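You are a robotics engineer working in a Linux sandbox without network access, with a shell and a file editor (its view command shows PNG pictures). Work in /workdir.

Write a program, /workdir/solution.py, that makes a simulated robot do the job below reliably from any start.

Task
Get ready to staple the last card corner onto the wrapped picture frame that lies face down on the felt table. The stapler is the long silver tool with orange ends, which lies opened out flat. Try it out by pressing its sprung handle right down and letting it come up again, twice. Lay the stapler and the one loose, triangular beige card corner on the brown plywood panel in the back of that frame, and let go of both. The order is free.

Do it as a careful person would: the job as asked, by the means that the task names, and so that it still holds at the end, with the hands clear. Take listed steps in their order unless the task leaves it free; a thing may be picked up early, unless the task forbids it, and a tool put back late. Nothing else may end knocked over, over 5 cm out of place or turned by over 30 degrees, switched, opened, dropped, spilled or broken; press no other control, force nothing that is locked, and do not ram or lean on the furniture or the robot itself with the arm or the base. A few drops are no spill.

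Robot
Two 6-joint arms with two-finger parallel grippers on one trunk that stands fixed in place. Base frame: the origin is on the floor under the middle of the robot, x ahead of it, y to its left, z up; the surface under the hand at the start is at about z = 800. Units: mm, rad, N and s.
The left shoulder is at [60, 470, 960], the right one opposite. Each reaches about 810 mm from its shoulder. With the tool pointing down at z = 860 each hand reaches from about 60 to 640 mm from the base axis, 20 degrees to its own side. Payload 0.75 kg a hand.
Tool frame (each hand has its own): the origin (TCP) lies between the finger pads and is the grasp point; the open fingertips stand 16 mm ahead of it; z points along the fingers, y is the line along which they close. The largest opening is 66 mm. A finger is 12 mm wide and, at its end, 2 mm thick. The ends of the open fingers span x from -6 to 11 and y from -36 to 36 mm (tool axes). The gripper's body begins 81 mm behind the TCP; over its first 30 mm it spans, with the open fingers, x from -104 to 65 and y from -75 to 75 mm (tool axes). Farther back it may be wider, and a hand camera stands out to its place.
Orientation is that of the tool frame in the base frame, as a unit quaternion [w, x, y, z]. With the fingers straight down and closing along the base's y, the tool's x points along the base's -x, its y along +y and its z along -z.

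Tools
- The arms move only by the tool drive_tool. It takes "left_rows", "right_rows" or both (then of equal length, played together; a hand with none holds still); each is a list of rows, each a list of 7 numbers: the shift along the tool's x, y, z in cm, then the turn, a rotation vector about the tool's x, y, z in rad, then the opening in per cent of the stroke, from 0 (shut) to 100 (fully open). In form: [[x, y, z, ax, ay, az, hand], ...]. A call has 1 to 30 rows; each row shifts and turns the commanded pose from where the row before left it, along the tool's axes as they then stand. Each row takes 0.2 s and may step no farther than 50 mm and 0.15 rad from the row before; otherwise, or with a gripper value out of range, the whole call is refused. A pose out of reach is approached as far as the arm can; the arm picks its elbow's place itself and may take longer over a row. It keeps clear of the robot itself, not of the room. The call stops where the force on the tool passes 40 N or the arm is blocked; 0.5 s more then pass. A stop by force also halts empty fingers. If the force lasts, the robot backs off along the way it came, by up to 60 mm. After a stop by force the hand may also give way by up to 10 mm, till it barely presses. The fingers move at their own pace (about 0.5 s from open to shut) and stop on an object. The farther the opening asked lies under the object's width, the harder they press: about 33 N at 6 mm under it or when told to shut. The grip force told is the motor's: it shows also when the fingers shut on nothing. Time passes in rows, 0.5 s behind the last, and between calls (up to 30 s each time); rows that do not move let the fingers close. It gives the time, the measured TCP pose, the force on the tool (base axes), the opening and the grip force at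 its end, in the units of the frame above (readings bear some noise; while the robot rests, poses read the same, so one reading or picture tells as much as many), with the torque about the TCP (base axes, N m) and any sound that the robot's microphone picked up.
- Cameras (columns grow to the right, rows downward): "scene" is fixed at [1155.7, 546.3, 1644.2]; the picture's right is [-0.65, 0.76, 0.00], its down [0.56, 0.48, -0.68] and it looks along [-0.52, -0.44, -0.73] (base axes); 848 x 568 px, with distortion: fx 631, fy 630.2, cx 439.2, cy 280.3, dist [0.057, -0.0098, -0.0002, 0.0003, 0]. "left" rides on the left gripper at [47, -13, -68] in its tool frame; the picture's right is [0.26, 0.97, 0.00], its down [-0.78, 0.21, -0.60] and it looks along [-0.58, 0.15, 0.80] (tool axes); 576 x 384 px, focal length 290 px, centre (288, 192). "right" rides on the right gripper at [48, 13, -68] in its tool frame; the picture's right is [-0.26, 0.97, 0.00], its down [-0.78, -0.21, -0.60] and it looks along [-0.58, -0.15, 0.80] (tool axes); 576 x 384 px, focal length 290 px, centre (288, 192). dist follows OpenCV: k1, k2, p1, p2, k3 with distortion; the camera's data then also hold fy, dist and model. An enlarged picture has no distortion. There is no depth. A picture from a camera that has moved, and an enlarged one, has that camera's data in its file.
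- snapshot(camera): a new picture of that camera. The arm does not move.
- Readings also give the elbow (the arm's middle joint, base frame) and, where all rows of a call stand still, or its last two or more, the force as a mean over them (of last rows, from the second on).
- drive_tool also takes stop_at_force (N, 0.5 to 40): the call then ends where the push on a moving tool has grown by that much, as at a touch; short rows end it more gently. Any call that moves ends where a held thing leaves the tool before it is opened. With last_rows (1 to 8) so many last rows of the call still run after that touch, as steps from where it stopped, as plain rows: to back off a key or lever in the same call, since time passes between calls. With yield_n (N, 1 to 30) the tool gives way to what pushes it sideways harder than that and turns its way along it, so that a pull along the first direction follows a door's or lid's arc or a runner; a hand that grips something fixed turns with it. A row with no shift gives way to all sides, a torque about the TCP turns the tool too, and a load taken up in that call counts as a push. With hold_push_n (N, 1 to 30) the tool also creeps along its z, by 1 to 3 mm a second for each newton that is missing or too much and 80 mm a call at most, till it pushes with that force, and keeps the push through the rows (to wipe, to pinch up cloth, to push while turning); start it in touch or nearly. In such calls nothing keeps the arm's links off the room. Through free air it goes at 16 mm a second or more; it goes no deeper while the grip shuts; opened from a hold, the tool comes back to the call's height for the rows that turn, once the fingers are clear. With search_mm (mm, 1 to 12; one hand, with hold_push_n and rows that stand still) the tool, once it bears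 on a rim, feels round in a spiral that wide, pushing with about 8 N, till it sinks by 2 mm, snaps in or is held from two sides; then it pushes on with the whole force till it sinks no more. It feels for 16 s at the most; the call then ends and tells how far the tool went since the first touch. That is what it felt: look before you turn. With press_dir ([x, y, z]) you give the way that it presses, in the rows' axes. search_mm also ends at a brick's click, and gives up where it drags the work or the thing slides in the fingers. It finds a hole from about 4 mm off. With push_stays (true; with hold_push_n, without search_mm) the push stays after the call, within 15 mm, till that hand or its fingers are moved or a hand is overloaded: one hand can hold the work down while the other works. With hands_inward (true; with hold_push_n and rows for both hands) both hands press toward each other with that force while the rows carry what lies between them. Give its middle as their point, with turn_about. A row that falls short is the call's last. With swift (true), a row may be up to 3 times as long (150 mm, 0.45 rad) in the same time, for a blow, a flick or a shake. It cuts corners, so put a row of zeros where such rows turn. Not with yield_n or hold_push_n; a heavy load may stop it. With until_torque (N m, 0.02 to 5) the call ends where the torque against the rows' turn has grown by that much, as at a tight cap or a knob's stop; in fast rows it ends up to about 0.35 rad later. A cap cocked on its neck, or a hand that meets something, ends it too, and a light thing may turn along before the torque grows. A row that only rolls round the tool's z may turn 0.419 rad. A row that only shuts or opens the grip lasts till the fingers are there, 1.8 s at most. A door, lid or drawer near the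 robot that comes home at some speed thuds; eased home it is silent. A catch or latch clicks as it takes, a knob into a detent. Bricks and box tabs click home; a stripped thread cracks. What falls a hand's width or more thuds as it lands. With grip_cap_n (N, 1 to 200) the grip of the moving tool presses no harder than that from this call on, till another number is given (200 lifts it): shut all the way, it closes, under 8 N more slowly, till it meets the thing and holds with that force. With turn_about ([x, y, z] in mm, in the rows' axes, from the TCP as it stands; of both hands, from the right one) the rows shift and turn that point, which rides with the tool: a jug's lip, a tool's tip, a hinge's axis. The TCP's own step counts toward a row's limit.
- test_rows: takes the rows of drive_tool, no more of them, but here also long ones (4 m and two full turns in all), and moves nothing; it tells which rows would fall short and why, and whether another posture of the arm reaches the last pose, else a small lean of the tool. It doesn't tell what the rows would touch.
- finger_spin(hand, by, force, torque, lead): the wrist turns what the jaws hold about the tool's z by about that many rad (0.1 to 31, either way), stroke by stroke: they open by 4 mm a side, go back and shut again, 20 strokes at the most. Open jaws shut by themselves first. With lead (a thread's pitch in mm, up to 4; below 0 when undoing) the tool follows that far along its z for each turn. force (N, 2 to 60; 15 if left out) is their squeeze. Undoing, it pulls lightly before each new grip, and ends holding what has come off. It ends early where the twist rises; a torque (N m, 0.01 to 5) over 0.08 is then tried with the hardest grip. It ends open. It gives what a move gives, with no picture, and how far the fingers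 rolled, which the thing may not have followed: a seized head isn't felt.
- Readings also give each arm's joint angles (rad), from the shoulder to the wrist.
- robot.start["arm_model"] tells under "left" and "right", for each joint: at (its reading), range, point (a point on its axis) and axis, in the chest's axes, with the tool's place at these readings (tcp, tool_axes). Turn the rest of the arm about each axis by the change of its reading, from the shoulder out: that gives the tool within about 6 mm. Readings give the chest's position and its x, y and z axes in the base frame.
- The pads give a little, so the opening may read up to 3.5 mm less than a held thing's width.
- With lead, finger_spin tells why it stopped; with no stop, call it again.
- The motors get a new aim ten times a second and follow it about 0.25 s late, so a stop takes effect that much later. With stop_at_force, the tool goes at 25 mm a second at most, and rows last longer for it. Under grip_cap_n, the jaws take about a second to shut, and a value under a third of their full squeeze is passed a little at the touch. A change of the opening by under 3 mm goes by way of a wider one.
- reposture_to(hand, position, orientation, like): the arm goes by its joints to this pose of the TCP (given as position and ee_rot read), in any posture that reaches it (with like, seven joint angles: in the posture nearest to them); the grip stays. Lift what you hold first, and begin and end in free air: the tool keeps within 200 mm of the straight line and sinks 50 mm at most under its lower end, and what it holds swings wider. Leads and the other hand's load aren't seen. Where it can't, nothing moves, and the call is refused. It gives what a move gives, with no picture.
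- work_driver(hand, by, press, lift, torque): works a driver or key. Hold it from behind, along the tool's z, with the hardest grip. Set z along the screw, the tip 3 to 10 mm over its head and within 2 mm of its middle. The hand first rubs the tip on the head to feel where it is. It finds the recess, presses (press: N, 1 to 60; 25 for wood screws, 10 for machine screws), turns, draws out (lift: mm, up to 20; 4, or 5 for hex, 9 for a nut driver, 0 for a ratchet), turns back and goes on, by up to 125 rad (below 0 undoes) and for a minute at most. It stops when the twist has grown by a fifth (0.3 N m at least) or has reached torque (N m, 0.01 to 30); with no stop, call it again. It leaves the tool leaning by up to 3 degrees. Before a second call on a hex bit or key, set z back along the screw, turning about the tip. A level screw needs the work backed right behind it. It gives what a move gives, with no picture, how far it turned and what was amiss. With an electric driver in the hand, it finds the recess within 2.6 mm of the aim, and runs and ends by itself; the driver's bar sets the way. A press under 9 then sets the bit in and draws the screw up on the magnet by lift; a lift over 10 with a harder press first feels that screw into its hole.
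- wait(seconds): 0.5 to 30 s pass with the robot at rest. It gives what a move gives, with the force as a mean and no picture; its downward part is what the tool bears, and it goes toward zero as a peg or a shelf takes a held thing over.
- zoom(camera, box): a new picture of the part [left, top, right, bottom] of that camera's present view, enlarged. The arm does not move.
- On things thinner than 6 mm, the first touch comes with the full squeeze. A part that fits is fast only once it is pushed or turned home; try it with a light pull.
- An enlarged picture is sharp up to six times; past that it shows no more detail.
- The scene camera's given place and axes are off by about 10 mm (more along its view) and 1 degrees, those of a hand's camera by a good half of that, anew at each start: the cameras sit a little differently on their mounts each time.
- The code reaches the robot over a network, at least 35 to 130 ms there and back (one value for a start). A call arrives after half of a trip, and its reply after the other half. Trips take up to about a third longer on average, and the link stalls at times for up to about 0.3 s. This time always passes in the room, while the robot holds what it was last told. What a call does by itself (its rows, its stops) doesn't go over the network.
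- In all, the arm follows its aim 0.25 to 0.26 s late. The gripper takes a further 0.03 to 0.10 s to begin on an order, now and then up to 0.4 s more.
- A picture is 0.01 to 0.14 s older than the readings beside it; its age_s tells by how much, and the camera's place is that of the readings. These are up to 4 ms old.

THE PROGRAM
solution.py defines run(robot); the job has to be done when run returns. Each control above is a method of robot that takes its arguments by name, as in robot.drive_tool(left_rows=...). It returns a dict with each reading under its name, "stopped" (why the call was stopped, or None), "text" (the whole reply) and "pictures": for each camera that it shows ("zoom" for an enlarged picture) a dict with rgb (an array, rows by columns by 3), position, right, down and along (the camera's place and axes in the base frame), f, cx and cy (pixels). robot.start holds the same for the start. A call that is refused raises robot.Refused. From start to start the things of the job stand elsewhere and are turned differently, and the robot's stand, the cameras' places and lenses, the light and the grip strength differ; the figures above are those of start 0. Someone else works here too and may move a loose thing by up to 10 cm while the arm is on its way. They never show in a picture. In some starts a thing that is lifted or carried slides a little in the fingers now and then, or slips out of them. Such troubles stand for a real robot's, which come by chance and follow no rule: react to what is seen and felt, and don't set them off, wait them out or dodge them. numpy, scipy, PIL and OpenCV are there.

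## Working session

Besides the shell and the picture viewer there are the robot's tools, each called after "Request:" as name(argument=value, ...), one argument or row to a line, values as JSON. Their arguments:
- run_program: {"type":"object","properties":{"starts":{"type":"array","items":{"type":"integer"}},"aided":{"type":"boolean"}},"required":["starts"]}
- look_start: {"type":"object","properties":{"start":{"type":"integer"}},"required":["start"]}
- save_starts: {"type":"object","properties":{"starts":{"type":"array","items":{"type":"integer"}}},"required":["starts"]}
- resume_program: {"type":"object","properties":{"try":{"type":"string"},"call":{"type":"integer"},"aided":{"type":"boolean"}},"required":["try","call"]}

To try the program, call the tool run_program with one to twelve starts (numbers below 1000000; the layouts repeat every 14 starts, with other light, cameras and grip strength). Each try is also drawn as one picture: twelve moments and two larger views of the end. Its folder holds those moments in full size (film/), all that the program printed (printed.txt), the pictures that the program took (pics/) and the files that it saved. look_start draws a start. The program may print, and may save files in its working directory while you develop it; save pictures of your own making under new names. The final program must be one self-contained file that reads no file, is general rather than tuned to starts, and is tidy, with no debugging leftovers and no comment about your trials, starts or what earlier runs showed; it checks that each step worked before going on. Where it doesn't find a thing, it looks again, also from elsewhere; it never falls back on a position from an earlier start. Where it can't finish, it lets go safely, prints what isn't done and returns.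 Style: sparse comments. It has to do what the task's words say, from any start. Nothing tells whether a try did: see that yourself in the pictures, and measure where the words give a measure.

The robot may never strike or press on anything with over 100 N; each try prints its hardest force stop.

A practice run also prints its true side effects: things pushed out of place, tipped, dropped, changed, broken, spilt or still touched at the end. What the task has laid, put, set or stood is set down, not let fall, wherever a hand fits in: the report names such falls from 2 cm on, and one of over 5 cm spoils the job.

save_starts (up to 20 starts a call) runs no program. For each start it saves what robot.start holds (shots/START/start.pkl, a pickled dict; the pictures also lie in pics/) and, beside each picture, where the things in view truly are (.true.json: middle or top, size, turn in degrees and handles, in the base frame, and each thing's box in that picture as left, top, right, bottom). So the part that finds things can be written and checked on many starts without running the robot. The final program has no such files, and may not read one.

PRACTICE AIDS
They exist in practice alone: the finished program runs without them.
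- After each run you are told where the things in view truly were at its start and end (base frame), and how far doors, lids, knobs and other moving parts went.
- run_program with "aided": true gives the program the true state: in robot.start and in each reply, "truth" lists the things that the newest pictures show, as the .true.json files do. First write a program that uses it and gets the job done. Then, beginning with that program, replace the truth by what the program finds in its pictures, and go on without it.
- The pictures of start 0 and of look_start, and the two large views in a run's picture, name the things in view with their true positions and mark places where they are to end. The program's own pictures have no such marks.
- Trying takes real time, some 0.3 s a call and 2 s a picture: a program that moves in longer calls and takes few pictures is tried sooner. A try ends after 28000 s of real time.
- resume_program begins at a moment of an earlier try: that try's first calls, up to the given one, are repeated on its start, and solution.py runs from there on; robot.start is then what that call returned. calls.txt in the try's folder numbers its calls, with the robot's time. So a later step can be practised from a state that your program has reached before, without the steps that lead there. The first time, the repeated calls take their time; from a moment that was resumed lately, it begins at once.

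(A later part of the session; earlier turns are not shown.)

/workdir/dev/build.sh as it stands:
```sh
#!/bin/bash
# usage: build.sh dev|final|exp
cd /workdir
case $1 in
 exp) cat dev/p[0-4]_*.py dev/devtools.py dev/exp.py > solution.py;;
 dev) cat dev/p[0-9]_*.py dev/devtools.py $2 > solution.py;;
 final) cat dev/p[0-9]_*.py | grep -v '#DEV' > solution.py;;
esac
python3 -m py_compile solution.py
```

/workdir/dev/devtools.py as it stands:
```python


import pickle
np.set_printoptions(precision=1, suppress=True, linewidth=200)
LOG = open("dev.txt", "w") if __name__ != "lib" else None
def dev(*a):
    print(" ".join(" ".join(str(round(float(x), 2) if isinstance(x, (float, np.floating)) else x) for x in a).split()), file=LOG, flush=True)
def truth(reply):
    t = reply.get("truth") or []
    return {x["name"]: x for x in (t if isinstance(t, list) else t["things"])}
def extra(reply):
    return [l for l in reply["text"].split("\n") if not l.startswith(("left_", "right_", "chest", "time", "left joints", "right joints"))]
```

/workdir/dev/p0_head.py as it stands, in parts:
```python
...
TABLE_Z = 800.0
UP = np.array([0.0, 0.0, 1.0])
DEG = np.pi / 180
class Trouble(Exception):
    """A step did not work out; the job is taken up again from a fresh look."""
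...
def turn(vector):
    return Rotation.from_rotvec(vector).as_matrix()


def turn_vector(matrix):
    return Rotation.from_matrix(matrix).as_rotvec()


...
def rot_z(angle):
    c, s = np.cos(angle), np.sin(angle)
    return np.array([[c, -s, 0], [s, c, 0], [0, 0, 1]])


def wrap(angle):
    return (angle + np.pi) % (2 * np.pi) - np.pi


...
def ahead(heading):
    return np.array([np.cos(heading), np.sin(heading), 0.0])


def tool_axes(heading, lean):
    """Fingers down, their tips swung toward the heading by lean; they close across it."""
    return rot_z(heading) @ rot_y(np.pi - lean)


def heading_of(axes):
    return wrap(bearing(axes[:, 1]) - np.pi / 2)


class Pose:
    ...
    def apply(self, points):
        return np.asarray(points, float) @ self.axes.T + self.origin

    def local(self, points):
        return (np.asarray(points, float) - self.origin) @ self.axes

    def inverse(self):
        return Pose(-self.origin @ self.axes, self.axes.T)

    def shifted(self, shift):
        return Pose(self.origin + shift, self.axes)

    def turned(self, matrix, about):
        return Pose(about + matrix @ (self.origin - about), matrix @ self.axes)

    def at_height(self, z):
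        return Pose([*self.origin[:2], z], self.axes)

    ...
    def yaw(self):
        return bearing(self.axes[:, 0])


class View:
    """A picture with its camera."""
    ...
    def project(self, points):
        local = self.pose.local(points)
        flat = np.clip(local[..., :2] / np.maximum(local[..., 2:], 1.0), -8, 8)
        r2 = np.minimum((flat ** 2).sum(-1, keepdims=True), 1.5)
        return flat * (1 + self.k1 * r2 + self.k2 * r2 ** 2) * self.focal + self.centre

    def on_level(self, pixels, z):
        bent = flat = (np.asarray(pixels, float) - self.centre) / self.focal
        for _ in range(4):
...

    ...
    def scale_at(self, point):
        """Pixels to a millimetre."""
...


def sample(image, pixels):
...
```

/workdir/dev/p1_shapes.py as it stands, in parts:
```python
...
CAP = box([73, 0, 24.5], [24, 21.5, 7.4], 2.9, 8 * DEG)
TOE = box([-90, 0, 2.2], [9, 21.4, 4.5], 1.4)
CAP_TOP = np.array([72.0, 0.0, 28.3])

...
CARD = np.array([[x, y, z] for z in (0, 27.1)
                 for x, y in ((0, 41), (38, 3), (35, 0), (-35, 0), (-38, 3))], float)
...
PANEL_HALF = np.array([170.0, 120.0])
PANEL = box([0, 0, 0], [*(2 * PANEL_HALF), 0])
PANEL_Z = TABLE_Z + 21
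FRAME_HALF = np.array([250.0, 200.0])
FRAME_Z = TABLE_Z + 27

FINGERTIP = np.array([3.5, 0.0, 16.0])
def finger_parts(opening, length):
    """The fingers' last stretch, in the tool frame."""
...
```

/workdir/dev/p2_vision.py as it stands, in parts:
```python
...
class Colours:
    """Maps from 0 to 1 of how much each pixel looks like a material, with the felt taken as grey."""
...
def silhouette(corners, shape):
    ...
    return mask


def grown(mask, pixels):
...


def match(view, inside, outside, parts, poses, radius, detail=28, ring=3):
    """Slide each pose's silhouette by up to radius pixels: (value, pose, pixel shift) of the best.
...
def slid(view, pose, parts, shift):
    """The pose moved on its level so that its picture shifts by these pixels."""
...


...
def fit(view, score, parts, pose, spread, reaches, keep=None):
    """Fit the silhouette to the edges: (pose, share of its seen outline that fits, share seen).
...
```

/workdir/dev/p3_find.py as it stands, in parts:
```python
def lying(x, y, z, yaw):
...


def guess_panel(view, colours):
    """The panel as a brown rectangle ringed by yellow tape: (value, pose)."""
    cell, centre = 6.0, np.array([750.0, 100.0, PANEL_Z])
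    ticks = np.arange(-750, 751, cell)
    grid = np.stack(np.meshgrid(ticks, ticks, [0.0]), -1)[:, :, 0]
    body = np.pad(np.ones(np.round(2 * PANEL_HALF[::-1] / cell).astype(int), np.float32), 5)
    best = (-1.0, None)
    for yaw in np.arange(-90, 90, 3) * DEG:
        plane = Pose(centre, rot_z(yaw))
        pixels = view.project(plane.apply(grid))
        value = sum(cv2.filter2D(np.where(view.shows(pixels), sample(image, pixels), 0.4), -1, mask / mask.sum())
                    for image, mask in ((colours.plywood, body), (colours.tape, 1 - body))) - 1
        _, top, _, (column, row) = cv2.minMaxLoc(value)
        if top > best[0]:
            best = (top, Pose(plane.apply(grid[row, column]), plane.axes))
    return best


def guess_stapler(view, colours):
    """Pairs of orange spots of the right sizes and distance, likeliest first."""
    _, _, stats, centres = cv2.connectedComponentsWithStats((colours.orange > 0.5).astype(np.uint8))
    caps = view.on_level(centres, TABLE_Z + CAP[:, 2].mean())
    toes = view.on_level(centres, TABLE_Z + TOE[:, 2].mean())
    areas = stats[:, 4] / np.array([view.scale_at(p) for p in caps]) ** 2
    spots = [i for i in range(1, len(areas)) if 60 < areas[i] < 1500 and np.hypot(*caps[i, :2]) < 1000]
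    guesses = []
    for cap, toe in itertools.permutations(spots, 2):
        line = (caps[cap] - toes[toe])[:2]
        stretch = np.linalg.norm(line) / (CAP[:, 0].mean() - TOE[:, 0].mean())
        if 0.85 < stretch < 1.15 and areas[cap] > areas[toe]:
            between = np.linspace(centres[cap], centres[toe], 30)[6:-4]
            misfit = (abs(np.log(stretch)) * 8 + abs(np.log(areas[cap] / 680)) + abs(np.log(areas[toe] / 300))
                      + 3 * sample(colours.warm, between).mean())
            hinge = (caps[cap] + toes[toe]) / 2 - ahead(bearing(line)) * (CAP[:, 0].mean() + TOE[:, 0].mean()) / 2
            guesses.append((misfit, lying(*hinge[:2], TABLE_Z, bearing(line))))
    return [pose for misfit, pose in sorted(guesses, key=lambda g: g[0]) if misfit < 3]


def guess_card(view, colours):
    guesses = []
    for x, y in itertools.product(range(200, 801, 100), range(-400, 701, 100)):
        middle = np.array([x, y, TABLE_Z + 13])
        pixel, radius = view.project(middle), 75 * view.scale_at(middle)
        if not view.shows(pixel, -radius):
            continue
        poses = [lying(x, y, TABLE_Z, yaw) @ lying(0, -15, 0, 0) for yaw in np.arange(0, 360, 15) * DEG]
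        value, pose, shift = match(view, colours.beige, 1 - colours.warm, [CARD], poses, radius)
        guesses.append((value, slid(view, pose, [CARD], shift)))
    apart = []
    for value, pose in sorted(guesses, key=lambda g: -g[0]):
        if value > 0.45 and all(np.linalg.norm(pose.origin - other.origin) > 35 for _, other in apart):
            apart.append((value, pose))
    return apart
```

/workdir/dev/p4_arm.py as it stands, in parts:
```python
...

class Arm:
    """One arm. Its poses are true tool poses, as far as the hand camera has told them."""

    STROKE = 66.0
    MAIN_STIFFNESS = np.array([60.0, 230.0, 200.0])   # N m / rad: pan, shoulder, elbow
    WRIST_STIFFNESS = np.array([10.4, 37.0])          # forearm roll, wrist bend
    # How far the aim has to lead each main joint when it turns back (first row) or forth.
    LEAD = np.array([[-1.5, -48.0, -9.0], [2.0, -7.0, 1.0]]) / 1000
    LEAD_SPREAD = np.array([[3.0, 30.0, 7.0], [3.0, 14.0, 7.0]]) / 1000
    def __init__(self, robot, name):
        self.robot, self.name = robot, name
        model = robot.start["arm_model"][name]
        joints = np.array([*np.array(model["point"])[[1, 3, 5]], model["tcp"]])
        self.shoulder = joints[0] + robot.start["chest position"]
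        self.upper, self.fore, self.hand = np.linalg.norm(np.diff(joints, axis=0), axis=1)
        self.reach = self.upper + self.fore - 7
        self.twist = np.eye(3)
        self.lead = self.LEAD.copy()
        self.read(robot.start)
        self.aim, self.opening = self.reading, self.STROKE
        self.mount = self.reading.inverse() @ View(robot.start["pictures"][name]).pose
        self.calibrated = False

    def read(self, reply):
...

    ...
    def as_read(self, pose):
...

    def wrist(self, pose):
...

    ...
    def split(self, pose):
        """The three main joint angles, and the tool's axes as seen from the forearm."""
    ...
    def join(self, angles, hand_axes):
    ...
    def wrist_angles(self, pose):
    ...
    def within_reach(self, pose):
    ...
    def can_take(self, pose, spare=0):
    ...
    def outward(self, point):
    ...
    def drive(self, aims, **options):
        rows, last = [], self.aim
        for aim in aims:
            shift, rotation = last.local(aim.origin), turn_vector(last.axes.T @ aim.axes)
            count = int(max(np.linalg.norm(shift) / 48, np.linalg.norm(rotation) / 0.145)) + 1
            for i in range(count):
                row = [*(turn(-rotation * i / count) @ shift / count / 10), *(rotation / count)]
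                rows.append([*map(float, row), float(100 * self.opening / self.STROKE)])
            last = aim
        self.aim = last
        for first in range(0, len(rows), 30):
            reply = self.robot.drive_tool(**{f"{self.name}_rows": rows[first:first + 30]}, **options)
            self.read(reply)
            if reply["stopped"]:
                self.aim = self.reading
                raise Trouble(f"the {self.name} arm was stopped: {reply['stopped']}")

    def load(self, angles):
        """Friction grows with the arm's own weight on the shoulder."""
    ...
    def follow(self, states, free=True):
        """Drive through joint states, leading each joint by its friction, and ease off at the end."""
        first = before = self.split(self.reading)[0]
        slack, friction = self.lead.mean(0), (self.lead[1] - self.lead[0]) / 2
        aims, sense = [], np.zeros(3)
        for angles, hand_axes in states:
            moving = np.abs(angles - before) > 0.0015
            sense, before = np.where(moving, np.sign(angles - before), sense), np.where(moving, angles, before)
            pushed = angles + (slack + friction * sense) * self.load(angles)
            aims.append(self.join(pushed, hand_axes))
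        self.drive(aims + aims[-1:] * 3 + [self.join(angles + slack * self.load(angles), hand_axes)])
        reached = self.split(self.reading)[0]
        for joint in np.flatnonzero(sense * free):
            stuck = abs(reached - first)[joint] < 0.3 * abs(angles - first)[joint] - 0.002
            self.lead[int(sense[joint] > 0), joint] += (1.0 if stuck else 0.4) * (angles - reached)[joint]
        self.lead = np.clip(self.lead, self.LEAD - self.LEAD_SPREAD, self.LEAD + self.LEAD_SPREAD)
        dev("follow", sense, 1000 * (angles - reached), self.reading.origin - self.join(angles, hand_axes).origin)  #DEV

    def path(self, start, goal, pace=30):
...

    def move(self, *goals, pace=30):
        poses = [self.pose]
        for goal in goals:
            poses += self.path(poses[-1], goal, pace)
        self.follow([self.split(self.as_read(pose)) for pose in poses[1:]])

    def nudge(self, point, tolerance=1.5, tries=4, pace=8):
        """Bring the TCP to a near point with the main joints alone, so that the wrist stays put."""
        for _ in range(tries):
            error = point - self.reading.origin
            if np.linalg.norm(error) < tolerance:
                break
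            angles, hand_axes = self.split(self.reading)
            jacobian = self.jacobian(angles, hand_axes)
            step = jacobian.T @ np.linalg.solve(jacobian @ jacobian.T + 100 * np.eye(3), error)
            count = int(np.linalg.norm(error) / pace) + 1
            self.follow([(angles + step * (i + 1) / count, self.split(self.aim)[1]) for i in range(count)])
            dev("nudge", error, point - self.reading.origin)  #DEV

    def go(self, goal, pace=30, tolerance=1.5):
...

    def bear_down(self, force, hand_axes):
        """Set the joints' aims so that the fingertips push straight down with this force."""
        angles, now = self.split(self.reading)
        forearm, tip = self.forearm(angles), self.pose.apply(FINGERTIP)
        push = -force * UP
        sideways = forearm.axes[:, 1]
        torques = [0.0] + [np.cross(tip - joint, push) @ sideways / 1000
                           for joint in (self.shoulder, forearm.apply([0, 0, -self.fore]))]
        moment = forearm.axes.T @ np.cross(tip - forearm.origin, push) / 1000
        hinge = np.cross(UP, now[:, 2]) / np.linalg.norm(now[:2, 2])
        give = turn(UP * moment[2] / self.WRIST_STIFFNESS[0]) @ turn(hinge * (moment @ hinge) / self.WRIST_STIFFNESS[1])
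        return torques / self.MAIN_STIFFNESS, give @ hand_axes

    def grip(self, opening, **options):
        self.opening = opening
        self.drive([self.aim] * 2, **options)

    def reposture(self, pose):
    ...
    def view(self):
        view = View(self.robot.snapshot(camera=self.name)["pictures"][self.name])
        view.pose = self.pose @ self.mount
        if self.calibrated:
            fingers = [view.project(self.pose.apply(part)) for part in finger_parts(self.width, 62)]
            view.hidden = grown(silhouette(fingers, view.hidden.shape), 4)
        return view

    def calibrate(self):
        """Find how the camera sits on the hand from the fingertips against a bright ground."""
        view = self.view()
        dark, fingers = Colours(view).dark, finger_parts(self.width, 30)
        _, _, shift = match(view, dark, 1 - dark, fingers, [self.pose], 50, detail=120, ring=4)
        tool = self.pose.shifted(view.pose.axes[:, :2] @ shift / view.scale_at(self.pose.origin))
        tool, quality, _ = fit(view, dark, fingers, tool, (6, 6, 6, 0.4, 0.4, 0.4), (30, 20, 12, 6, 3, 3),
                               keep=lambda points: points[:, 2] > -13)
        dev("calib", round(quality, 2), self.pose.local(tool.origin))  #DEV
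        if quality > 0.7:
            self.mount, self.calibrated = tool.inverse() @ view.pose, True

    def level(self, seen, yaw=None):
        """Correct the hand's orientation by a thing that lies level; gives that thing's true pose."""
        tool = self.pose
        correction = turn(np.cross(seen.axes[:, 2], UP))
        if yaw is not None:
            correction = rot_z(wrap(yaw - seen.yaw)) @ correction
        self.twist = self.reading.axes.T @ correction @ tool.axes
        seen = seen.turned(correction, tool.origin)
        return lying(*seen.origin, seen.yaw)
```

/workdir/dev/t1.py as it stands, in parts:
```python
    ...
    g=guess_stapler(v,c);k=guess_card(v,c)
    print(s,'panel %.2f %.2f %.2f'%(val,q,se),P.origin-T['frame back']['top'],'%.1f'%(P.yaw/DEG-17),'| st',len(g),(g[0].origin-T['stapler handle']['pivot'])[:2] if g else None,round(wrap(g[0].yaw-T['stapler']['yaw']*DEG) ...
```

```bash
cd /workdir; python3 - <<'EOF'
s=open('dev/p1_shapes.py').read()
s+='''

def hand_points(opening):
    """Points on the fingers, the camera and the gripper's body, in the tool frame."""
    fingers = [part for length in (12, 24, 36, 48, 60) for part in finger_parts(opening, length)]
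    body = [[x, y, z] for x in (-104, 65) for y in range(-75, 76, 25) for z in (-81, -111)]
    return np.vstack([*fingers, box([47, 0, -68], [20, 46, 20]), body])


def rim(solid, count=40):
    """Points round the foot of a solid."""
    hull = cv2.convexHull(solid[:, :2].astype(np.float32))[:, 0]
    loop = np.vstack([hull, hull[:1]])
    along = np.r_[0, np.cumsum(np.linalg.norm(np.diff(loop, axis=0), axis=1))]
    places = np.r_[along, np.linspace(0, along[-1], count)]
    return np.column_stack([*(np.interp(places, along, c) for c in loop.T), np.full(len(places), solid[:, 2].min())])


def clearance(points, solid):
    """The least room that the points leave beside or above a convex solid."""
    hull = cv2.convexHull(solid[:, :2].astype(np.float32))[:, 0]
    sides = np.roll(hull, -1, 0) - hull
    normals = sides[:, ::-1] * [1, -1] / (np.linalg.norm(sides, axis=1, keepdims=True) + 1e-9)
    beside = (points[..., :2] @ normals.T - (hull * normals).sum(1)).max(-1)
    return np.maximum(beside, points[..., 2] - solid[:, 2].max()).min(-1)


class Form:
    """One way for a thing to lie: its coloured parts, its body and its holds (x, y, heading)."""

    def __init__(self, parts, body, holds, width):
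        self.parts, self.body, self.holds, self.width = parts, body, holds, width
        self.solid = np.vstack(body)
        self.middle = (self.solid.min(0) + self.solid.max(0)) / 2


STAPLER_UPRIGHT = Form([CAP, TOE], [BASE, HANDLE], [(x, 0, h) for x in (35, 20) for h in (np.pi, 0)], 15)
CARD_FLAT = Form([CARD], [CARD], [(0, 20.5, 0), (0, 20.5, np.pi)], 41)
'''
s=s.replace('''CAP_TOP =''','''BASE = box([-47, 0, 2.2], [95, 21, 4.5])
HANDLE = np.vstack([box([-4, 0, 7], [0, 18, 14]), box([85, 0, 14.5], [0, 21, 29])])
CAP_TOP =''')
s=s.replace('''FRAME_HALF = np.array([250.0, 200.0])
FRAME_Z = TABLE_Z + 27
''','''FRAME = box([0, 0, -7.5], [500, 400, 27])
''')
open('dev/p1_shapes.py','w').write(s)

s=open('dev/p3_find.py').read()
a=s.index("def guess_card")
s=s[:a]+'''def guess_card(view, colours):
    """Places where a card corner's silhouette fits a beige patch, likeliest first."""
    cell = int(np.clip((view.pose.origin[2] - TABLE_Z) / 4, 40, 100))
    rows, columns = np.nonzero((colours.beige > 0.5) & (view.hidden == 0))
    spots = view.on_level(np.column_stack([columns, rows]), TABLE_Z + 13)[:, :2]
    guesses = []
    for x, y in np.unique(np.round(spots[within_work(spots)] / cell), axis=0) * cell:
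        radius = 0.75 * cell * view.scale_at([x, y, TABLE_Z])
        poses = [lying(x, y, TABLE_Z, yaw) @ lying(0, -15, 0, 0) for yaw in np.arange(0, 360, 15) * DEG]
        value, pose, shift = match(view, colours.beige, 1 - colours.warm, [CARD], poses, radius)
        guesses.append((value, slid(view, pose, [CARD], shift)))
    apart = []
    for value, pose in sorted(guesses, key=lambda g: -g[0]):
        if value > 0.45 and all(np.linalg.norm(pose.origin - other.origin) > 15 for other in apart):
            apart.append(pose)
    return apart[:6]
'''
s=s.replace('''def guess_panel''','''def within_work(points):
    """Whether places lie in front of the robot and about within its reach."""
    return (points[..., 0] > 170) & (points[..., 0] < 850) & (np.abs(points[..., 1]) < 650)


def guess_panel''')
s=s.replace("np.hypot(*caps[i, :2]) < 1000","within_work(caps[i])")
open('dev/p3_find.py','w').write(s)

s=open('dev/p4_arm.py').read()
s=s.replace("stuck = abs(reached - first)[joint] < 0.3 * abs(angles - first)[joint] - 0.002",
            "stuck = abs(angles - reached)[joint] > max(0.004, abs(reached - first)[joint])")
s=s.replace('''    def move(self, *goals, pace=30):
        poses = [self.pose]
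        for goal in goals:
            poses += self.path(poses[-1], goal, pace)
        self.follow([self.split(self.as_read(pose)) for pose in poses[1:]])
''','''    def route(self, start, goals, pace=30):
        poses = [start]
        for goal in goals:
            poses += self.path(poses[-1], goal, pace)
        return poses[1:]

    def move(self, *goals, pace=30):
        self.follow([self.split(self.as_read(pose)) for pose in self.route(self.pose, goals, pace)])

    def shift(self, offset, free=True, pace=8):
        """Move the TCP a short way with the main joints alone, so that the wrist stays put."""
        angles, hand_axes = self.split(self.reading)
        jacobian = self.jacobian(angles, hand_axes)
        step = jacobian.T @ np.linalg.solve(jacobian @ jacobian.T + 100 * np.eye(3), offset)
        count = int(np.linalg.norm(offset) / pace) + 1
        self.follow([(angles + step * (i + 1) / count, self.split(self.aim)[1]) for i in range(count)], free)
''')
a=s.index("    def nudge("); b=s.index("    def go(")
s=s[:a]+'''    def nudge(self, point, tolerance=1.5):
        for _ in range(4):
            if np.linalg.norm(point - self.reading.origin) > tolerance:
                self.shift(point - self.reading.origin)

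'''+s[b:]
a=s.index("    def bear_down("); b=s.index("    def grip(")
s=s[:a]+'''    def bearing_down(self, start, aim, depth, force):
        """The aim that sinks the fingertips from a start and has them push straight down with a force."""
        angles, hand_axes = self.split(start)
        forearm, tip, push = self.forearm(angles), start.apply(FINGERTIP), -force * UP / 1000
        down = np.linalg.solve(self.jacobian(angles, hand_axes), -UP)
        lead = np.where(down > 0, self.lead[1], self.lead[0]) * self.load(angles) * [0, 1, 1]
        torques = [0.0] + [np.cross(tip - joint, push) @ forearm.axes[:, 1]
                           for joint in (self.shoulder, forearm.apply([0, 0, -self.fore]))]
        moment = forearm.axes.T @ np.cross(tip - forearm.origin, push)
        hinge = np.cross(UP, hand_axes[:, 2]) / np.linalg.norm(hand_axes[:2, 2])
        roll, bend = np.array([moment[2], moment @ hinge]) / self.WRIST_STIFFNESS
        return self.join(angles + down * depth + lead + torques / self.MAIN_STIFFNESS,
                         rot_z(roll) @ turn(hinge * bend) @ self.split(aim)[1])

'''+s[b:]
s=s.replace('''        if self.calibrated:
            fingers = [view.project(self.pose.apply(part)) for part in finger_parts(self.width, 62)]
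            view.hidden = grown(silhouette(fingers, view.hidden.shape), 4)
        return view
''','''        if self.calibrated:
            view.hidden = finger_mask(view, self.pose, self.width)
        return view

    def vantage(self, points, heading):
        """A pose from which the open hand's camera sees these points steeply and past the fingers."""
        lens = self.lens
        lens.pose = self.mount
        free = np.pad(1 - finger_mask(lens, Pose(np.zeros(3), np.eye(3)), self.STROKE)[1:-1, 1:-1], 1)
        room = cv2.distanceTransform(free, cv2.DIST_L2, 3)
        middle, options = (points.min(0) + points.max(0)) / 2, []
        for back, side, height, lean in itertools.product(range(0, 211, 30), range(-50, 51, 25),
                                                          (90, 130, 180), (-15, 0, 15)):
            pose = Pose(middle + rot_z(heading) @ [-back, side, height], tool_axes(heading, lean * DEG))
            if self.can_take(pose, 3):
                spare = sample(room, lens.project(pose.local(points))).min() / lens.scale_at(pose.local(middle))
                if spare > 3:
                    options.append((min(spare, 22) - (back + abs(side) + height) / 20 - abs(lean) / 4, pose))
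        return max(options, key=lambda o: o[0])[1] if options else None
''')
s=s.replace('''        self.mount = self.reading.inverse() @ View(robot.start["pictures"][name]).pose
''','''        self.lens = View(robot.start["pictures"][name])
        self.mount = self.reading.inverse() @ self.lens.pose
''')
a=s.index("    def level(")
s=s[:a]+'''    def levelling(self, seen, yaw=None):
        """The turn of the hand by which a thing that it saw comes to lie level, and at this yaw."""
        correction = turn(np.cross(seen.axes[:, 2], UP))
        return correction if yaw is None else rot_z(wrap(yaw - seen.yaw)) @ correction

    def levelled(self, seen, yaw=None):
        seen = seen.turned(self.levelling(seen, yaw), self.pose.origin)
        return lying(*seen.origin, seen.yaw)

    def true_up(self, seen, yaw):
        self.twist = self.reading.axes.T @ self.levelling(seen, yaw) @ self.pose.axes
'''
s=s.replace('''class Arm:''','''def finger_mask(view, tool, opening):
    fingers = [view.project(tool.apply(part)) for part in finger_parts(opening, 62)]
    return grown(silhouette(fingers, view.hidden.shape), 4)


class Arm:''')
s=s.replace('''            self.read(reply)
            if reply["stopped"]:''','''            self.read(reply)
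            if extra(reply): dev("text", extra(reply))  #DEV
            if reply["stopped"]:''')
open('dev/p4_arm.py','w').write(s)
s=open('dev/devtools.py').read()
s=s.replace('"right joints"))]','"right joints", "stops so far"))]')
s+='''
def truly(job, thing, tag=""):
    if not job.robot.start.get("truth"): return
    t = truth(job.robot.snapshot(camera="scene"))
    out = []
    if thing is job.stapler and "stapler" in t and "stapler handle" in t:
        out = [np.array(t["stapler handle"]["pivot"]) - [0, 0, 8], t["stapler"]["yaw"], "tilt", t["stapler"]["tilt"], "base", t.get("stapler base", {}).get("now")]
    if thing is job.card and "card corner" in t:
        c = t["card corner"]; yaw = wrap((c["yaw"] + 135) * DEG)
        out = [c["centre"] + rot_z(yaw) @ [0, -3, -13], yaw / DEG, "tilt", c["tilt"]]
    dev("  TRUE", tag, thing.name, *out)
'''
open('dev/devtools.py','w').write(s)
EOF
cat > dev/p5_plan.py <<'EOF'


# ---------------------------------------------------------------- planning

GRIP_HEIGHT = 21.5          # of the TCP over a thing's underside
CARRY_Z = TABLE_Z + 42      # of a carried thing's underside
LONG_LEAN = 37 * DEG        # gives the reach that the panel needs
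PANEL_MARGIN = 16


class Thing:
    def __init__(self, name, form, colour, guess, squeeze):
        self.name, self.form, self.colour, self.guess, self.squeeze = name, form, colour, guess, squeeze
        self.pose, self.laid = None, False

    @property
    def solid(self):
        return self.pose.apply(self.form.solid)

    @property
    def marks(self):
        return self.pose.apply(np.vstack(self.form.parts))

    @property
    def opening(self):
        return min(self.form.width + 26, Arm.STROKE)


def before(tool):
    """Where the hand stands before it closes in on a grasp."""
    return tool.shifted(42 * UP - 30 * ahead(heading_of(tool.axes)))


def grasps(arm, thing, pose, leans, obstacles):
    """The grasps, in the thing's frame, that the arm can take with the thing at this pose."""
    hand = hand_points(thing.opening)
    for lean, (x, y, heading) in itertools.product(leans, thing.form.holds):
        grasp = Pose([x, y, GRIP_HEIGHT], tool_axes(heading, lean))
        tool = pose @ grasp
        if all(arm.can_take(p, 2) for p in (tool, before(tool), tool.shifted(42 * UP))):
            swept = np.vstack([tool.apply(hand) + s * (before(tool).origin - tool.origin) for s in (0, 0.3, 0.6)])
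            if all(clearance(swept, solid) > 2 for solid in obstacles):
                yield grasp


def can_carry(arm, start, goal):
    return all(arm.can_take(pose) for pose in arm.path(start, goal))


def panel_place(arm, thing, grasp, panel, obstacles):
    """Where the thing fits on the panel, near its edges so that room is left: (margin, pose)."""
    ticks = [np.arange(-half, half, 3) for half in PANEL_HALF]
    spots = panel.apply(np.stack(np.meshgrid(*ticks, [0.0]), -1).reshape(-1, 3))
    foot = rim(thing.form.solid)
    bulk = np.vstack([foot, grasp.apply(hand_points(thing.form.width + 14))])
    best = (-np.inf, None)
    for heading in arm.outward(panel.origin) + np.arange(-50, 51, 5) * DEG:
        place = lying(0, 0, 0, heading - heading_of(grasp.axes))
        wrists = spots + arm.wrist(arm.as_read(place @ grasp)) + (CARRY_Z - PANEL_Z) * UP
        near = spots[np.linalg.norm(wrists, axis=1) < arm.reach - 1, None]
        if len(near):
            inside = (PANEL_HALF - np.abs(panel.local(near + place.apply(foot))[..., :2])).min(-1)
            margin = np.minimum(inside.min(-1), PANEL_MARGIN)
            for solid in obstacles:
                margin = np.minimum(margin, 2 * clearance(near + place.apply(bulk), solid))
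            value = margin - inside.mean(-1) / 20
            if value.max() > best[0]:
                best = (value.max(), place.shifted(near[value.argmax(), 0]))
    return best


def delivery(arm, thing, panel, obstacles, neighbours):
    """The best (grasp, place) that takes the thing straight onto the panel, or None."""
    options = []
    for grasp in grasps(arm, thing, thing.pose, [LONG_LEAN], obstacles):
        margin, place = panel_place(arm, thing, grasp, panel, neighbours)
        if margin > 4 and can_carry(arm, thing.pose.at_height(CARRY_Z) @ grasp, place.at_height(CARRY_Z) @ grasp):
            options.append((margin, grasp, place))
    return max(options, key=lambda o: o[0])[1:] if options else None


def staging(arm, taker, thing, obstacles, is_bare):
    """The (grasp, place) by which an arm lays the thing ready on the table for the taker, or None."""
    middle, options = thing.pose.apply(thing.form.middle), []
    foot = rim(thing.form.solid) - thing.form.middle * [1, 1, 0]
    holds = list(grasps(arm, thing, thing.pose, np.array([10, 0, 22, 35]) * DEG, obstacles))
    for radius, angle, swing in itertools.product(range(480, 621, 20), range(-60, -9, 4), range(-60, 61, 20)):
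        centre = (taker.shoulder + radius * ahead(angle * DEG)) * [1, 1, 0] + TABLE_Z * UP
        spot = lying(*centre, (angle + swing) * DEG - thing.form.holds[0][2])
        place = spot @ lying(*-thing.form.middle[:2], 0, 0)
        tool = place @ Pose([*thing.form.holds[0][:2], GRIP_HEIGHT], tool_axes(thing.form.holds[0][2], LONG_LEAN))
        if (taker.can_take(tool, 25) and taker.wrist_angles(tool)[1] > 0.33 and is_bare(spot.apply(foot))
                and all(clearance(spot.apply(foot), solid) > 35 for solid in obstacles)):
            effort = np.linalg.norm(centre - middle) + 60 * abs(wrap(place.yaw - thing.pose.yaw))
            options.append((effort, place))
    for _, place in sorted(options, key=lambda o: o[0]):
        for grasp in holds:
            start, goal = thing.pose.at_height(CARRY_Z) @ grasp, place.at_height(CARRY_Z) @ grasp
            if arm.can_take(place @ grasp, 5) and arm.can_take(goal, 5) and can_carry(arm, start, goal):
                return grasp, place
    return None


def pressing(arm, stapler):
    """The tool's axes for pressing the stapler's cap, or None if it is out of reach."""
    cap = stapler.apply(CAP_TOP)
    for lean in np.arange(0, 31, 3) * DEG:
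        axes = tool_axes(arm.outward(cap), lean)
        if arm.can_take(Pose(cap + 30 * UP - axes @ FINGERTIP, axes), 10):
            return axes
    return None
EOF
cat > dev/p6_job.py <<'EOF'


# ---------------------------------------------------------------- the job

class Job:
    CLEAR_Z = TABLE_Z + 100

    def __init__(self, robot):
        self.robot = robot
        self.left, self.right = Arm(robot, "left"), Arm(robot, "right")
        self.stapler = Thing("stapler", STAPLER_UPRIGHT, "orange", guess_stapler, 200)
        self.card = Thing("card corner", CARD_FLAT, "beige", guess_card, 6)
        self.panel, self.scene, self.presses = None, None, 0
        self.parked, self.holder = set(), None

    # ------------------------------------------------------------ getting about

    def rise(self, arm):
        if arm.pose.origin[2] < self.CLEAR_Z - 10:
            arm.move(arm.pose.at_height(self.CLEAR_Z))

    def travel(self, arm, goal):
        """Take an empty hand to a pose in free air, with the other arm out of the way."""
        self.park(self.right if arm is self.left else self.left)
        self.parked.discard(arm)
        self.rise(arm)
        arm.opening = Arm.STROKE
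        upright = arm.within_reach(Pose(arm.pose.origin, tool_axes(heading_of(arm.pose.axes), 0)))
        arm.move(*([] if can_carry(arm, arm.pose, goal) else [upright]), goal, pace=40)

    def park(self, arm):
        if arm not in self.parked:
            self.rise(arm)
            arm.reposture(Pose(arm.shoulder + [250, 0, 40], tool_axes(0, 0)))
            self.parked.add(arm)

    # ------------------------------------------------------------ looking

    def overview(self):
        for arm in (self.right, self.left):
            self.park(arm)
        self.scene = View(self.robot.snapshot(camera="scene")["pictures"]["scene"])
        return self.scene

    def enlarged(self, point, span):
        middle, half = self.scene.project(point), span / 2 * self.scene.scale_at(point) * np.array([1, 2 / 3])
        middle = np.clip(middle, half, self.scene.size - half)
        box = [float(v) for v in (*(middle - half), *(middle + half))]
        return View(self.robot.zoom(camera="scene", box=box)["pictures"]["zoom"])

    def panel_in(self, view, guess):
        colours = Colours(view)
        turns = [guess @ lying(0, 0, 0, angle * DEG) for angle in (-6, -3, 0, 3, 6)]
        _, pose, shift = match(view, colours.plywood, colours.tape, [PANEL], turns, 60, detail=60)
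        pose = pose.shifted(view.pose.axes[:, :2] @ shift / view.scale_at(pose.origin))
        pose, quality, seen = fit(view, colours.plywood, [PANEL], pose, (15, 15, 10, 2.5, 2.5, 6), (20, 12, 6, 3, 3))
        dev("panel", quality, seen, pose.origin, pose.yaw / DEG)  #DEV
        return pose if quality > 0.7 else None

    def calibrate(self, arm, panel):
        """Set the hand camera right by the fingertips and the panel; gives the panel as this arm finds it."""
        heading = arm.outward(panel.origin)
        for back, height in ((265, 160), (240, 190), (290, 150)):
            pose = Pose(panel.origin - back * ahead(heading) + height * UP, tool_axes(heading, 5 * DEG))
            for _ in range(4):
                pose = arm.within_reach(pose)
                slant = np.arctan2(np.linalg.norm((panel.origin - pose.origin)[:2]) - 130, height)
                pose = Pose(pose.origin, tool_axes(heading, slant - 30 * DEG))
            self.travel(arm, pose)
            arm.calibrate()
            seen = arm.calibrated and self.panel_in(arm.view(), panel)
            if seen:
                found = arm.levelled(seen, panel.yaw)
                arm.true_up(seen, panel.yaw)
                return found
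        raise Trouble(f"the {arm.name} hand's camera does not show the panel")

    def find_panel(self):
        view = self.overview()
        colours = Colours(view)
        value, pose = guess_panel(view, colours)
        pose, quality, _ = fit(view, colours.plywood, [PANEL], pose, (15, 15, 3, 1, 1, 4), (8, 5, 3, 3))
        dev("scene panel", value, quality, pose.origin, pose.yaw / DEG)  #DEV
        if value < 0.3:
            raise Trouble("the plywood panel is not in sight")
        self.panel = self.calibrate(self.left, lying(*pose.origin[:2], PANEL_Z, pose.yaw))
        dev("panel found", self.panel.origin, self.panel.yaw / DEG, turn_vector(self.left.twist) / DEG)  #DEV
        self.bare_panel = self.panel_view()
        seen = self.panel_in(self.bare_panel, self.panel)
        if seen:
            dev("panel again", self.left.levelled(seen).origin, seen.yaw / DEG)  #DEV
            self.panel = self.left.levelled(seen)

    def panel_view(self):
        """A steep look at the part of the panel that the left arm reaches."""
        arm, corners = self.left, self.panel.apply(PANEL * [0.7, 0.55, 0])
        near = corners[np.linalg.norm(corners - arm.shoulder, axis=1).argmin()]
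        self.travel(arm, Pose(near - 110 * ahead(arm.outward(near)) + 150 * UP, tool_axes(arm.outward(near), 0)))
        return arm.view()

    def recognise(self, thing, view):
        """The thing's pose in a picture, or None."""
        colours = Colours(view)
        fits = [fit(view, getattr(colours, thing.colour), thing.form.parts, guess, (8, 8, 6, 1, 1, 8), (12, 6, 3, 3))
                for guess in thing.guess(view, colours)]
        dev("recognise", thing.name, [(p.origin, round(p.yaw / DEG), round(float(q), 2), round(float(s), 2)) for p, q, s in fits[:3]])  #DEV
        fits = [(quality * seen, pose) for pose, quality, seen in fits
                if quality > 0.72 and seen > 0.7 and not self.is_fixed(thing, pose)]
        return max(fits, key=lambda f: f[0])[1] if fits else None

    def is_fixed(self, thing, pose):
        """Whether this is one of the card corners that are stapled to the frame already."""
        corners = self.panel.apply(FRAME)[:, :2]
        return thing is self.card and np.linalg.norm(corners - pose.apply(CARD[0])[:2], axis=1).min() < 35

    def hints(self, thing):
        """Poses at which the thing may lie: where it was last, then from one camera after another."""
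        if thing.pose:
            yield thing.pose
        view = self.overview()
        for guess in thing.guess(view, Colours(view)):
            if not self.is_fixed(thing, guess):
                yield self.recognise(thing, self.enlarged(guess.origin, 330))
        for angle, radius in itertools.product((-45, -25, -62, -5), (330, 450)):
            station = self.left.shoulder + radius * ahead(angle * DEG)
            self.travel(self.left, Pose([*station[:2], TABLE_Z + 230], tool_axes(angle * DEG, 10 * DEG)))
            yield self.recognise(thing, self.left.view())

    def inspect(self, arm, thing, heading):
        """Look closely at where the thing should be, and take its pose from that if it is seen."""
        for _ in range(3):
            vantage = arm.vantage(thing.marks, heading)
            if not vantage:
                return False
            if not arm.calibrated:
                self.calibrate(arm, self.panel)
            self.travel(arm, vantage)
            seen = self.recognise(thing, arm.view())
            if not seen:
                return False
            expected, thing.pose = thing.marks, arm.levelled(seen)
            dev("inspect", arm.name, thing.name, thing.pose.origin, thing.pose.yaw / DEG)  #DEV
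            if np.linalg.norm(thing.marks - expected, axis=1).max() < 30:
                return True
        return False

    def nearer_arm(self, thing):
        middle = thing.pose.apply(thing.form.middle)
        left, right = (np.linalg.norm((middle - arm.shoulder)[:2]) for arm in (self.left, self.right))
        return self.left if left < max(700, right) else self.right

    def locate(self, thing):
        for hint in filter(None, self.hints(thing)):
            thing.pose = lying(*hint.origin[:2], TABLE_Z, hint.yaw)
            arm = self.nearer_arm(thing)
            if self.inspect(arm, thing, arm.outward(thing.pose.origin)):
                truly(self, thing)  #DEV
                return arm
        thing.pose = None
        raise Trouble(f"the {thing.name} is nowhere to be seen")

    def confirm(self, arm, thing):
        """From close by, make sure that the thing still lies where it was seen."""
        view = arm.view()
        score = getattr(Colours(view), thing.colour)
        pose, quality, seen = fit(view, score, thing.form.parts, thing.pose, (3, 3, 2, 0.5, 0.5, 1), (16, 8, 3, 3))
        offset = pose.apply(np.vstack(thing.form.parts)) - thing.marks
        dev("confirm", thing.name, quality, seen, offset.mean(0), np.abs(offset).max())  #DEV
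        if quality < 0.55 or np.abs(offset).max() > 8:
            raise Trouble(f"the {thing.name} is not where it was")
        thing.pose = lying(*pose.origin, pose.yaw)

    # ------------------------------------------------------------ handling

    def stroke(self, arm):
        """Press the cap under the fingertips until more force sinks it no farther, and come up again."""
        start, aim = arm.reading, arm.aim
        top = self.stapler.pose.apply(CAP_TOP)[2]
        gap, depths = arm.pose.apply(FINGERTIP)[2] - top, []
        arm.drive([arm.bearing_down(start, aim, gap + sink, force) for sink, force in ((-3, 0), (0, 0), (2, 2), (4, 5), (6, 8))])
        for force in (11, 14, 17, 20):
            arm.drive([arm.bearing_down(start, aim, gap + 8, force)] * 3)
            depths.append(top - arm.pose.apply(FINGERTIP)[2])
            bottomed = len(depths) > 1 and depths[-1] - depths[-2] < 0.7 and depths[-1] > 6
            if bottomed or depths[-1] > 15:
                break
        dev("stroke", gap, np.array(depths), arm.force, self.stapler.pose.local(arm.pose.apply(FINGERTIP)) - CAP_TOP)  #DEV
        arm.drive([arm.bearing_down(start, aim, gap + sink, force) for sink, force in ((7, 8), (6, 3))])
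        arm.shift(start.origin - arm.reading.origin, free=False, pace=5)
        if not bottomed or depths[-1] > 15:
            raise Trouble("the stapler's handle did not go right down")

    def try_stapler(self, arm, axes):
        stapler = self.stapler

        def over_cap(height):
            return stapler.pose.apply(CAP_TOP) + height * UP - axes @ FINGERTIP

        arm.opening = 5
        arm.move(Pose(over_cap(28) - 8 * ahead(heading_of(axes)), axes))
        self.confirm(arm, stapler)
        while self.presses < 2:
            arm.go(Pose(over_cap(6), axes), pace=10)
            self.stroke(arm)
            arm.move(Pose(over_cap(28) - 8 * ahead(heading_of(axes)), axes), pace=12)
            self.presses += 1
            self.confirm(arm, stapler)

    def holds(self, arm, thing):
        return -6 < arm.width - thing.form.width < 5

    def pick(self, arm, thing, grasp):
        arm.opening = thing.opening
        arm.move(before(thing.pose @ grasp))
        self.confirm(arm, thing)
        tool = thing.pose @ grasp
        arm.go(tool.shifted(28 * UP), pace=12, tolerance=2.5)
        arm.move(tool, pace=10)
        dev("down", arm.pose.origin - tool.origin, arm.force)  #DEV
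        if np.linalg.norm(tool.origin - arm.pose.origin) > 2.5:
            arm.shift(np.clip(tool.origin - arm.pose.origin, -6, 6))
        if np.linalg.norm(tool.origin - arm.pose.origin) > 7:
            raise Trouble(f"the fingers did not get down beside the {thing.name}")
        self.holder = arm
        arm.grip(0, grip_cap_n=thing.squeeze)
        dev("gripped", thing.name, arm.width, arm.pose.origin - tool.origin)  #DEV
        if not self.holds(arm, thing):
            raise Trouble(f"the fingers missed the {thing.name}")
        return Pose([*grasp.origin[:2], arm.pose.origin[2] - thing.pose.origin[2]], thing.pose.axes.T @ arm.pose.axes)

    def set_down(self, arm):
        """Lower the hand until something bears what it holds, and let go."""
        for _ in range(8):
            height = arm.reading.origin[2]
            arm.shift(-9 * UP, free=False, pace=4)
            dev("lower", arm.reading.origin[2], height - arm.reading.origin[2], arm.force)  #DEV
            if height - arm.reading.origin[2] < 4.5:
                break
        self.let_go(arm)

    def let_go(self, arm):
        arm.grip(min(arm.width + 14, Arm.STROKE))
        self.holder = None
        arm.move(arm.pose.shifted(35 * UP), pace=10)

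    def transfer(self, arm, thing, grasp, place):
        dev("transfer", arm.name, thing.name, grasp.origin, np.arccos(-grasp.axes[2, 2]) / DEG, "to", place.origin, place.yaw / DEG)  #DEV
        grasp = self.pick(arm, thing, grasp)
        try:
            arm.move(thing.pose.at_height(CARRY_Z) @ grasp, pace=10)
            arm.view(); truly(self, thing, f"lifted {arm.pose.origin} {arm.width}")  #DEV
            arm.go(place.at_height(CARRY_Z) @ grasp, pace=20, tolerance=3)
            arm.view(); truly(self, thing, f"carried {arm.pose.origin} {arm.width}")  #DEV
            if not self.holds(arm, thing):
                raise Trouble(f"the {thing.name} slipped")
            arm.move((place @ grasp).shifted(5 * UP), pace=8)
        finally:
            held = arm.pose @ grasp.inverse()
            thing.pose = lying(*held.origin[:2], place.origin[2], held.yaw)
        self.set_down(arm)
        truly(self, thing, "put")  #DEV

    def is_bare(self, points):
        return points[:, 0].min() > 270 and points[:, 0].max() < 540

    def advance(self, thing):
        """Do the next step with this thing."""
        seen_by = self.locate(thing)
        other = self.card if thing is self.stapler else self.stapler
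        neighbours = [other.solid] if other.pose else []
        obstacles = neighbours + [self.panel.apply(FRAME)]
        untried = thing is self.stapler and self.presses < 2
        if untried and pressing(seen_by, thing.pose) is not None:
            return self.try_stapler(seen_by, pressing(seen_by, thing.pose))
        arm, plan = self.left, None if untried else delivery(self.left, thing, self.panel, obstacles, neighbours)
        final = bool(plan)
        for helper in (self.left, self.right):
            if not plan:
                arm, plan = helper, staging(helper, self.left, thing, obstacles, self.is_bare)
        if not plan:
            raise Trouble(f"no hand can take the {thing.name}")
        grasp, place = plan
        heading, planned = heading_of((thing.pose @ grasp).axes), thing.marks
        if arm is not seen_by or abs(wrap(heading - heading_of(arm.pose.axes))) > 25 * DEG:
            self.inspect(arm, thing, heading)
        if np.abs(thing.marks - planned).max() > 20:
            raise Trouble(f"the {thing.name} is not where it was")
        self.transfer(arm, thing, grasp, place)
        thing.laid = final
        if final:
            self.panel_view()

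    def recover(self):
        if self.holder:
            self.set_down(self.holder) if self.holder.width > 5 else self.let_go(self.holder)

    def work(self):
        for _ in range(16):
            try:
                self.recover()
                if not self.panel:
                    self.find_panel()
                for thing in (self.card, self.stapler):
                    thing.pose = thing.pose or next(filter(None, self.hints(thing)), None)
                waiting = [thing for thing in (self.stapler, self.card) if not thing.laid]
                if not waiting:
                    return
                self.advance(waiting[0])
            except (Trouble, self.robot.Refused) as trouble:
                dev("TROUBLE", trouble); truly(self, self.stapler); truly(self, self.card)  #DEV
                pass


def run(robot):
    job = Job(robot)
    job.work()
EOF
dev/build.sh dev
```

```text
(no output)
```

Request:
run_program(
  starts=[0,7],
  aided=true,
)

```text
start 0: the program ran to its end; ended at 232 s after 195 calls; force stops 0; side effects: none; picture: runs/008_start0/film.png
truly, at the start (base frame, mm): stapler handle middle [402.0, -29.0, 822.0], turned to -0.0 degrees (shut 0.0, open 8.0); stapler middle [420.0, -23.0, 805.0], turned -163.0 degrees; frame back top [860.0, 285.0, 821.0], turned -73.0 degrees; card corner middle [358.0, 145.0, 813.0], turned 39.0 degrees; screwdriver shaft middle [578.0, 190.0, 811.0], turned 3.0 degrees; screwdriver middle [579.0, 136.0, 812.0], turned 3.0 degrees; stapler base middle [511.0, 4.0, 802.0], turned to 0.0 degrees (shut 170.0, open 0.0); cardboard strip middle [549.0, -165.0, 801.0], turned -90.0 degrees
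truly, at the end (base frame, mm): stapler handle middle [407.0, -34.0, 822.0], turned to -0.0 degrees (shut 0.0, open 8.0); stapler middle [424.0, -28.0, 805.0], turned -162.0 degrees; frame back top [860.0, 285.0, 821.0], turned -73.0 degrees; card corner middle [358.0, 145.0, 813.0], turned 39.0 degrees; stapler base middle [515.0, 2.0, 802.0], turned to 0.0 degrees (shut 170.0, open 0.0); cardboard strip middle [549.0, -165.0, 801.0], turned -90.0 degrees; screwdriver middle [579.0, 136.0, 812.0], turned 3.0 degrees; screwdriver shaft middle [578.0, 190.0, 811.0], turned 3.0 degrees; hanging cord middle [522.0, -367.0, 802.0]; picture hanger middle [580.0, -299.0, 807.0], turned 30.0 degrees; cardboard strip middle [720.0, -93.0, 801.0], turned -90.0 degrees; wood screw middle [602.0, -427.0, 806.0], turned -50.0 degrees; screw tin middle [608.0, -442.0, 807.0], turned -90.0 degrees; picture hanger middle [591.0, -357.0, 807.0], turned -15.0 degrees; wood screw middle [613.0, -430.0, 806.0], turned 102.0 degrees
truly, parts that move: stapler handle turns from 0 (shut) to 8 (open) degrees: -0 at the start, -0 to 8 on the way, -0 at the end; stapler base turns from 170 (shut) to 0 (open) degrees: 0 at the start, 0 to 0 on the way, 0 at the end

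start 7: the program ran to its end; ended at 875 s after 642 calls; force stops 1, the hardest at 40 N; side effects: none; picture: runs/008_start7/film.png
truly, at the start (base frame, mm): stapler handle middle [481.0, -29.0, 822.0], turned to -0.0 degrees (shut 0.0, open 8.0); stapler middle [465.0, -19.0, 805.0], turned -32.0 degrees; frame back top [860.0, 285.0, 821.0], turned -73.0 degrees; card corner middle [339.0, -34.0, 813.0], turned -44.0 degrees; stapler base middle [384.0, 32.0, 802.0], turned to 0.0 degrees (shut 170.0, open 0.0); cardboard strip middle [549.0, -165.0, 801.0], turned -90.0 degrees; screwdriver middle [579.0, 136.0, 812.0], turned 3.0 degrees; screwdriver shaft middle [578.0, 191.0, 811.0], turned 3.0 degrees; picture hanger middle [580.0, -299.0, 807.0], turned 30.0 degrees; hanging cord middle [522.0, -367.0, 802.0]; cardboard strip middle [720.0, -93.0, 801.0], turned -90.0 degrees
truly, at the end (base frame, mm): stapler handle middle [723.0, 338.0, 843.0], turned to -0.0 degrees (shut 0.0, open 8.0); stapler middle [741.0, 343.0, 826.0], turned -164.0 degrees; frame back top [860.0, 285.0, 821.0], turned -73.0 degrees; card corner middle [740.0, 278.0, 835.0], turned 15.0 degrees; hanging cord middle [522.0, -367.0, 802.0]; screwdriver shaft middle [578.0, 191.0, 811.0], turned 3.0 degrees; wood screw middle [596.0, -448.0, 806.0], turned 25.0 degrees; wood screw middle [602.0, -427.0, 806.0], turned -50.0 degrees; screw tin middle [608.0, -442.0, 807.0], turned -90.0 degrees; picture hanger middle [591.0, -357.0, 807.0], turned -15.0 degrees; wood screw middle [613.0, -430.0, 806.0], turned 102.0 degrees; screwdriver middle [579.0, 136.0, 812.0], turned 3.0 degrees; stapler base middle [832.0, 370.0, 823.0], turned to 0.0 degrees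 (shut 170.0, open 0.0); cardboard strip middle [549.0, -165.0, 801.0], turned -90.0 degrees; wrapped picture frame middle [860.0, 285.0, 813.0], turned -73.0 degrees
truly, parts that move: stapler handle turns from 0 (shut) to 8 (open) degrees: -0 at the start, -0 to 8 on the way, -0 at the end; stapler base turns from 170 (shut) to 0 (open) degrees: 0 at the start, 0 to 0.3 on the way, 0 at the end
```

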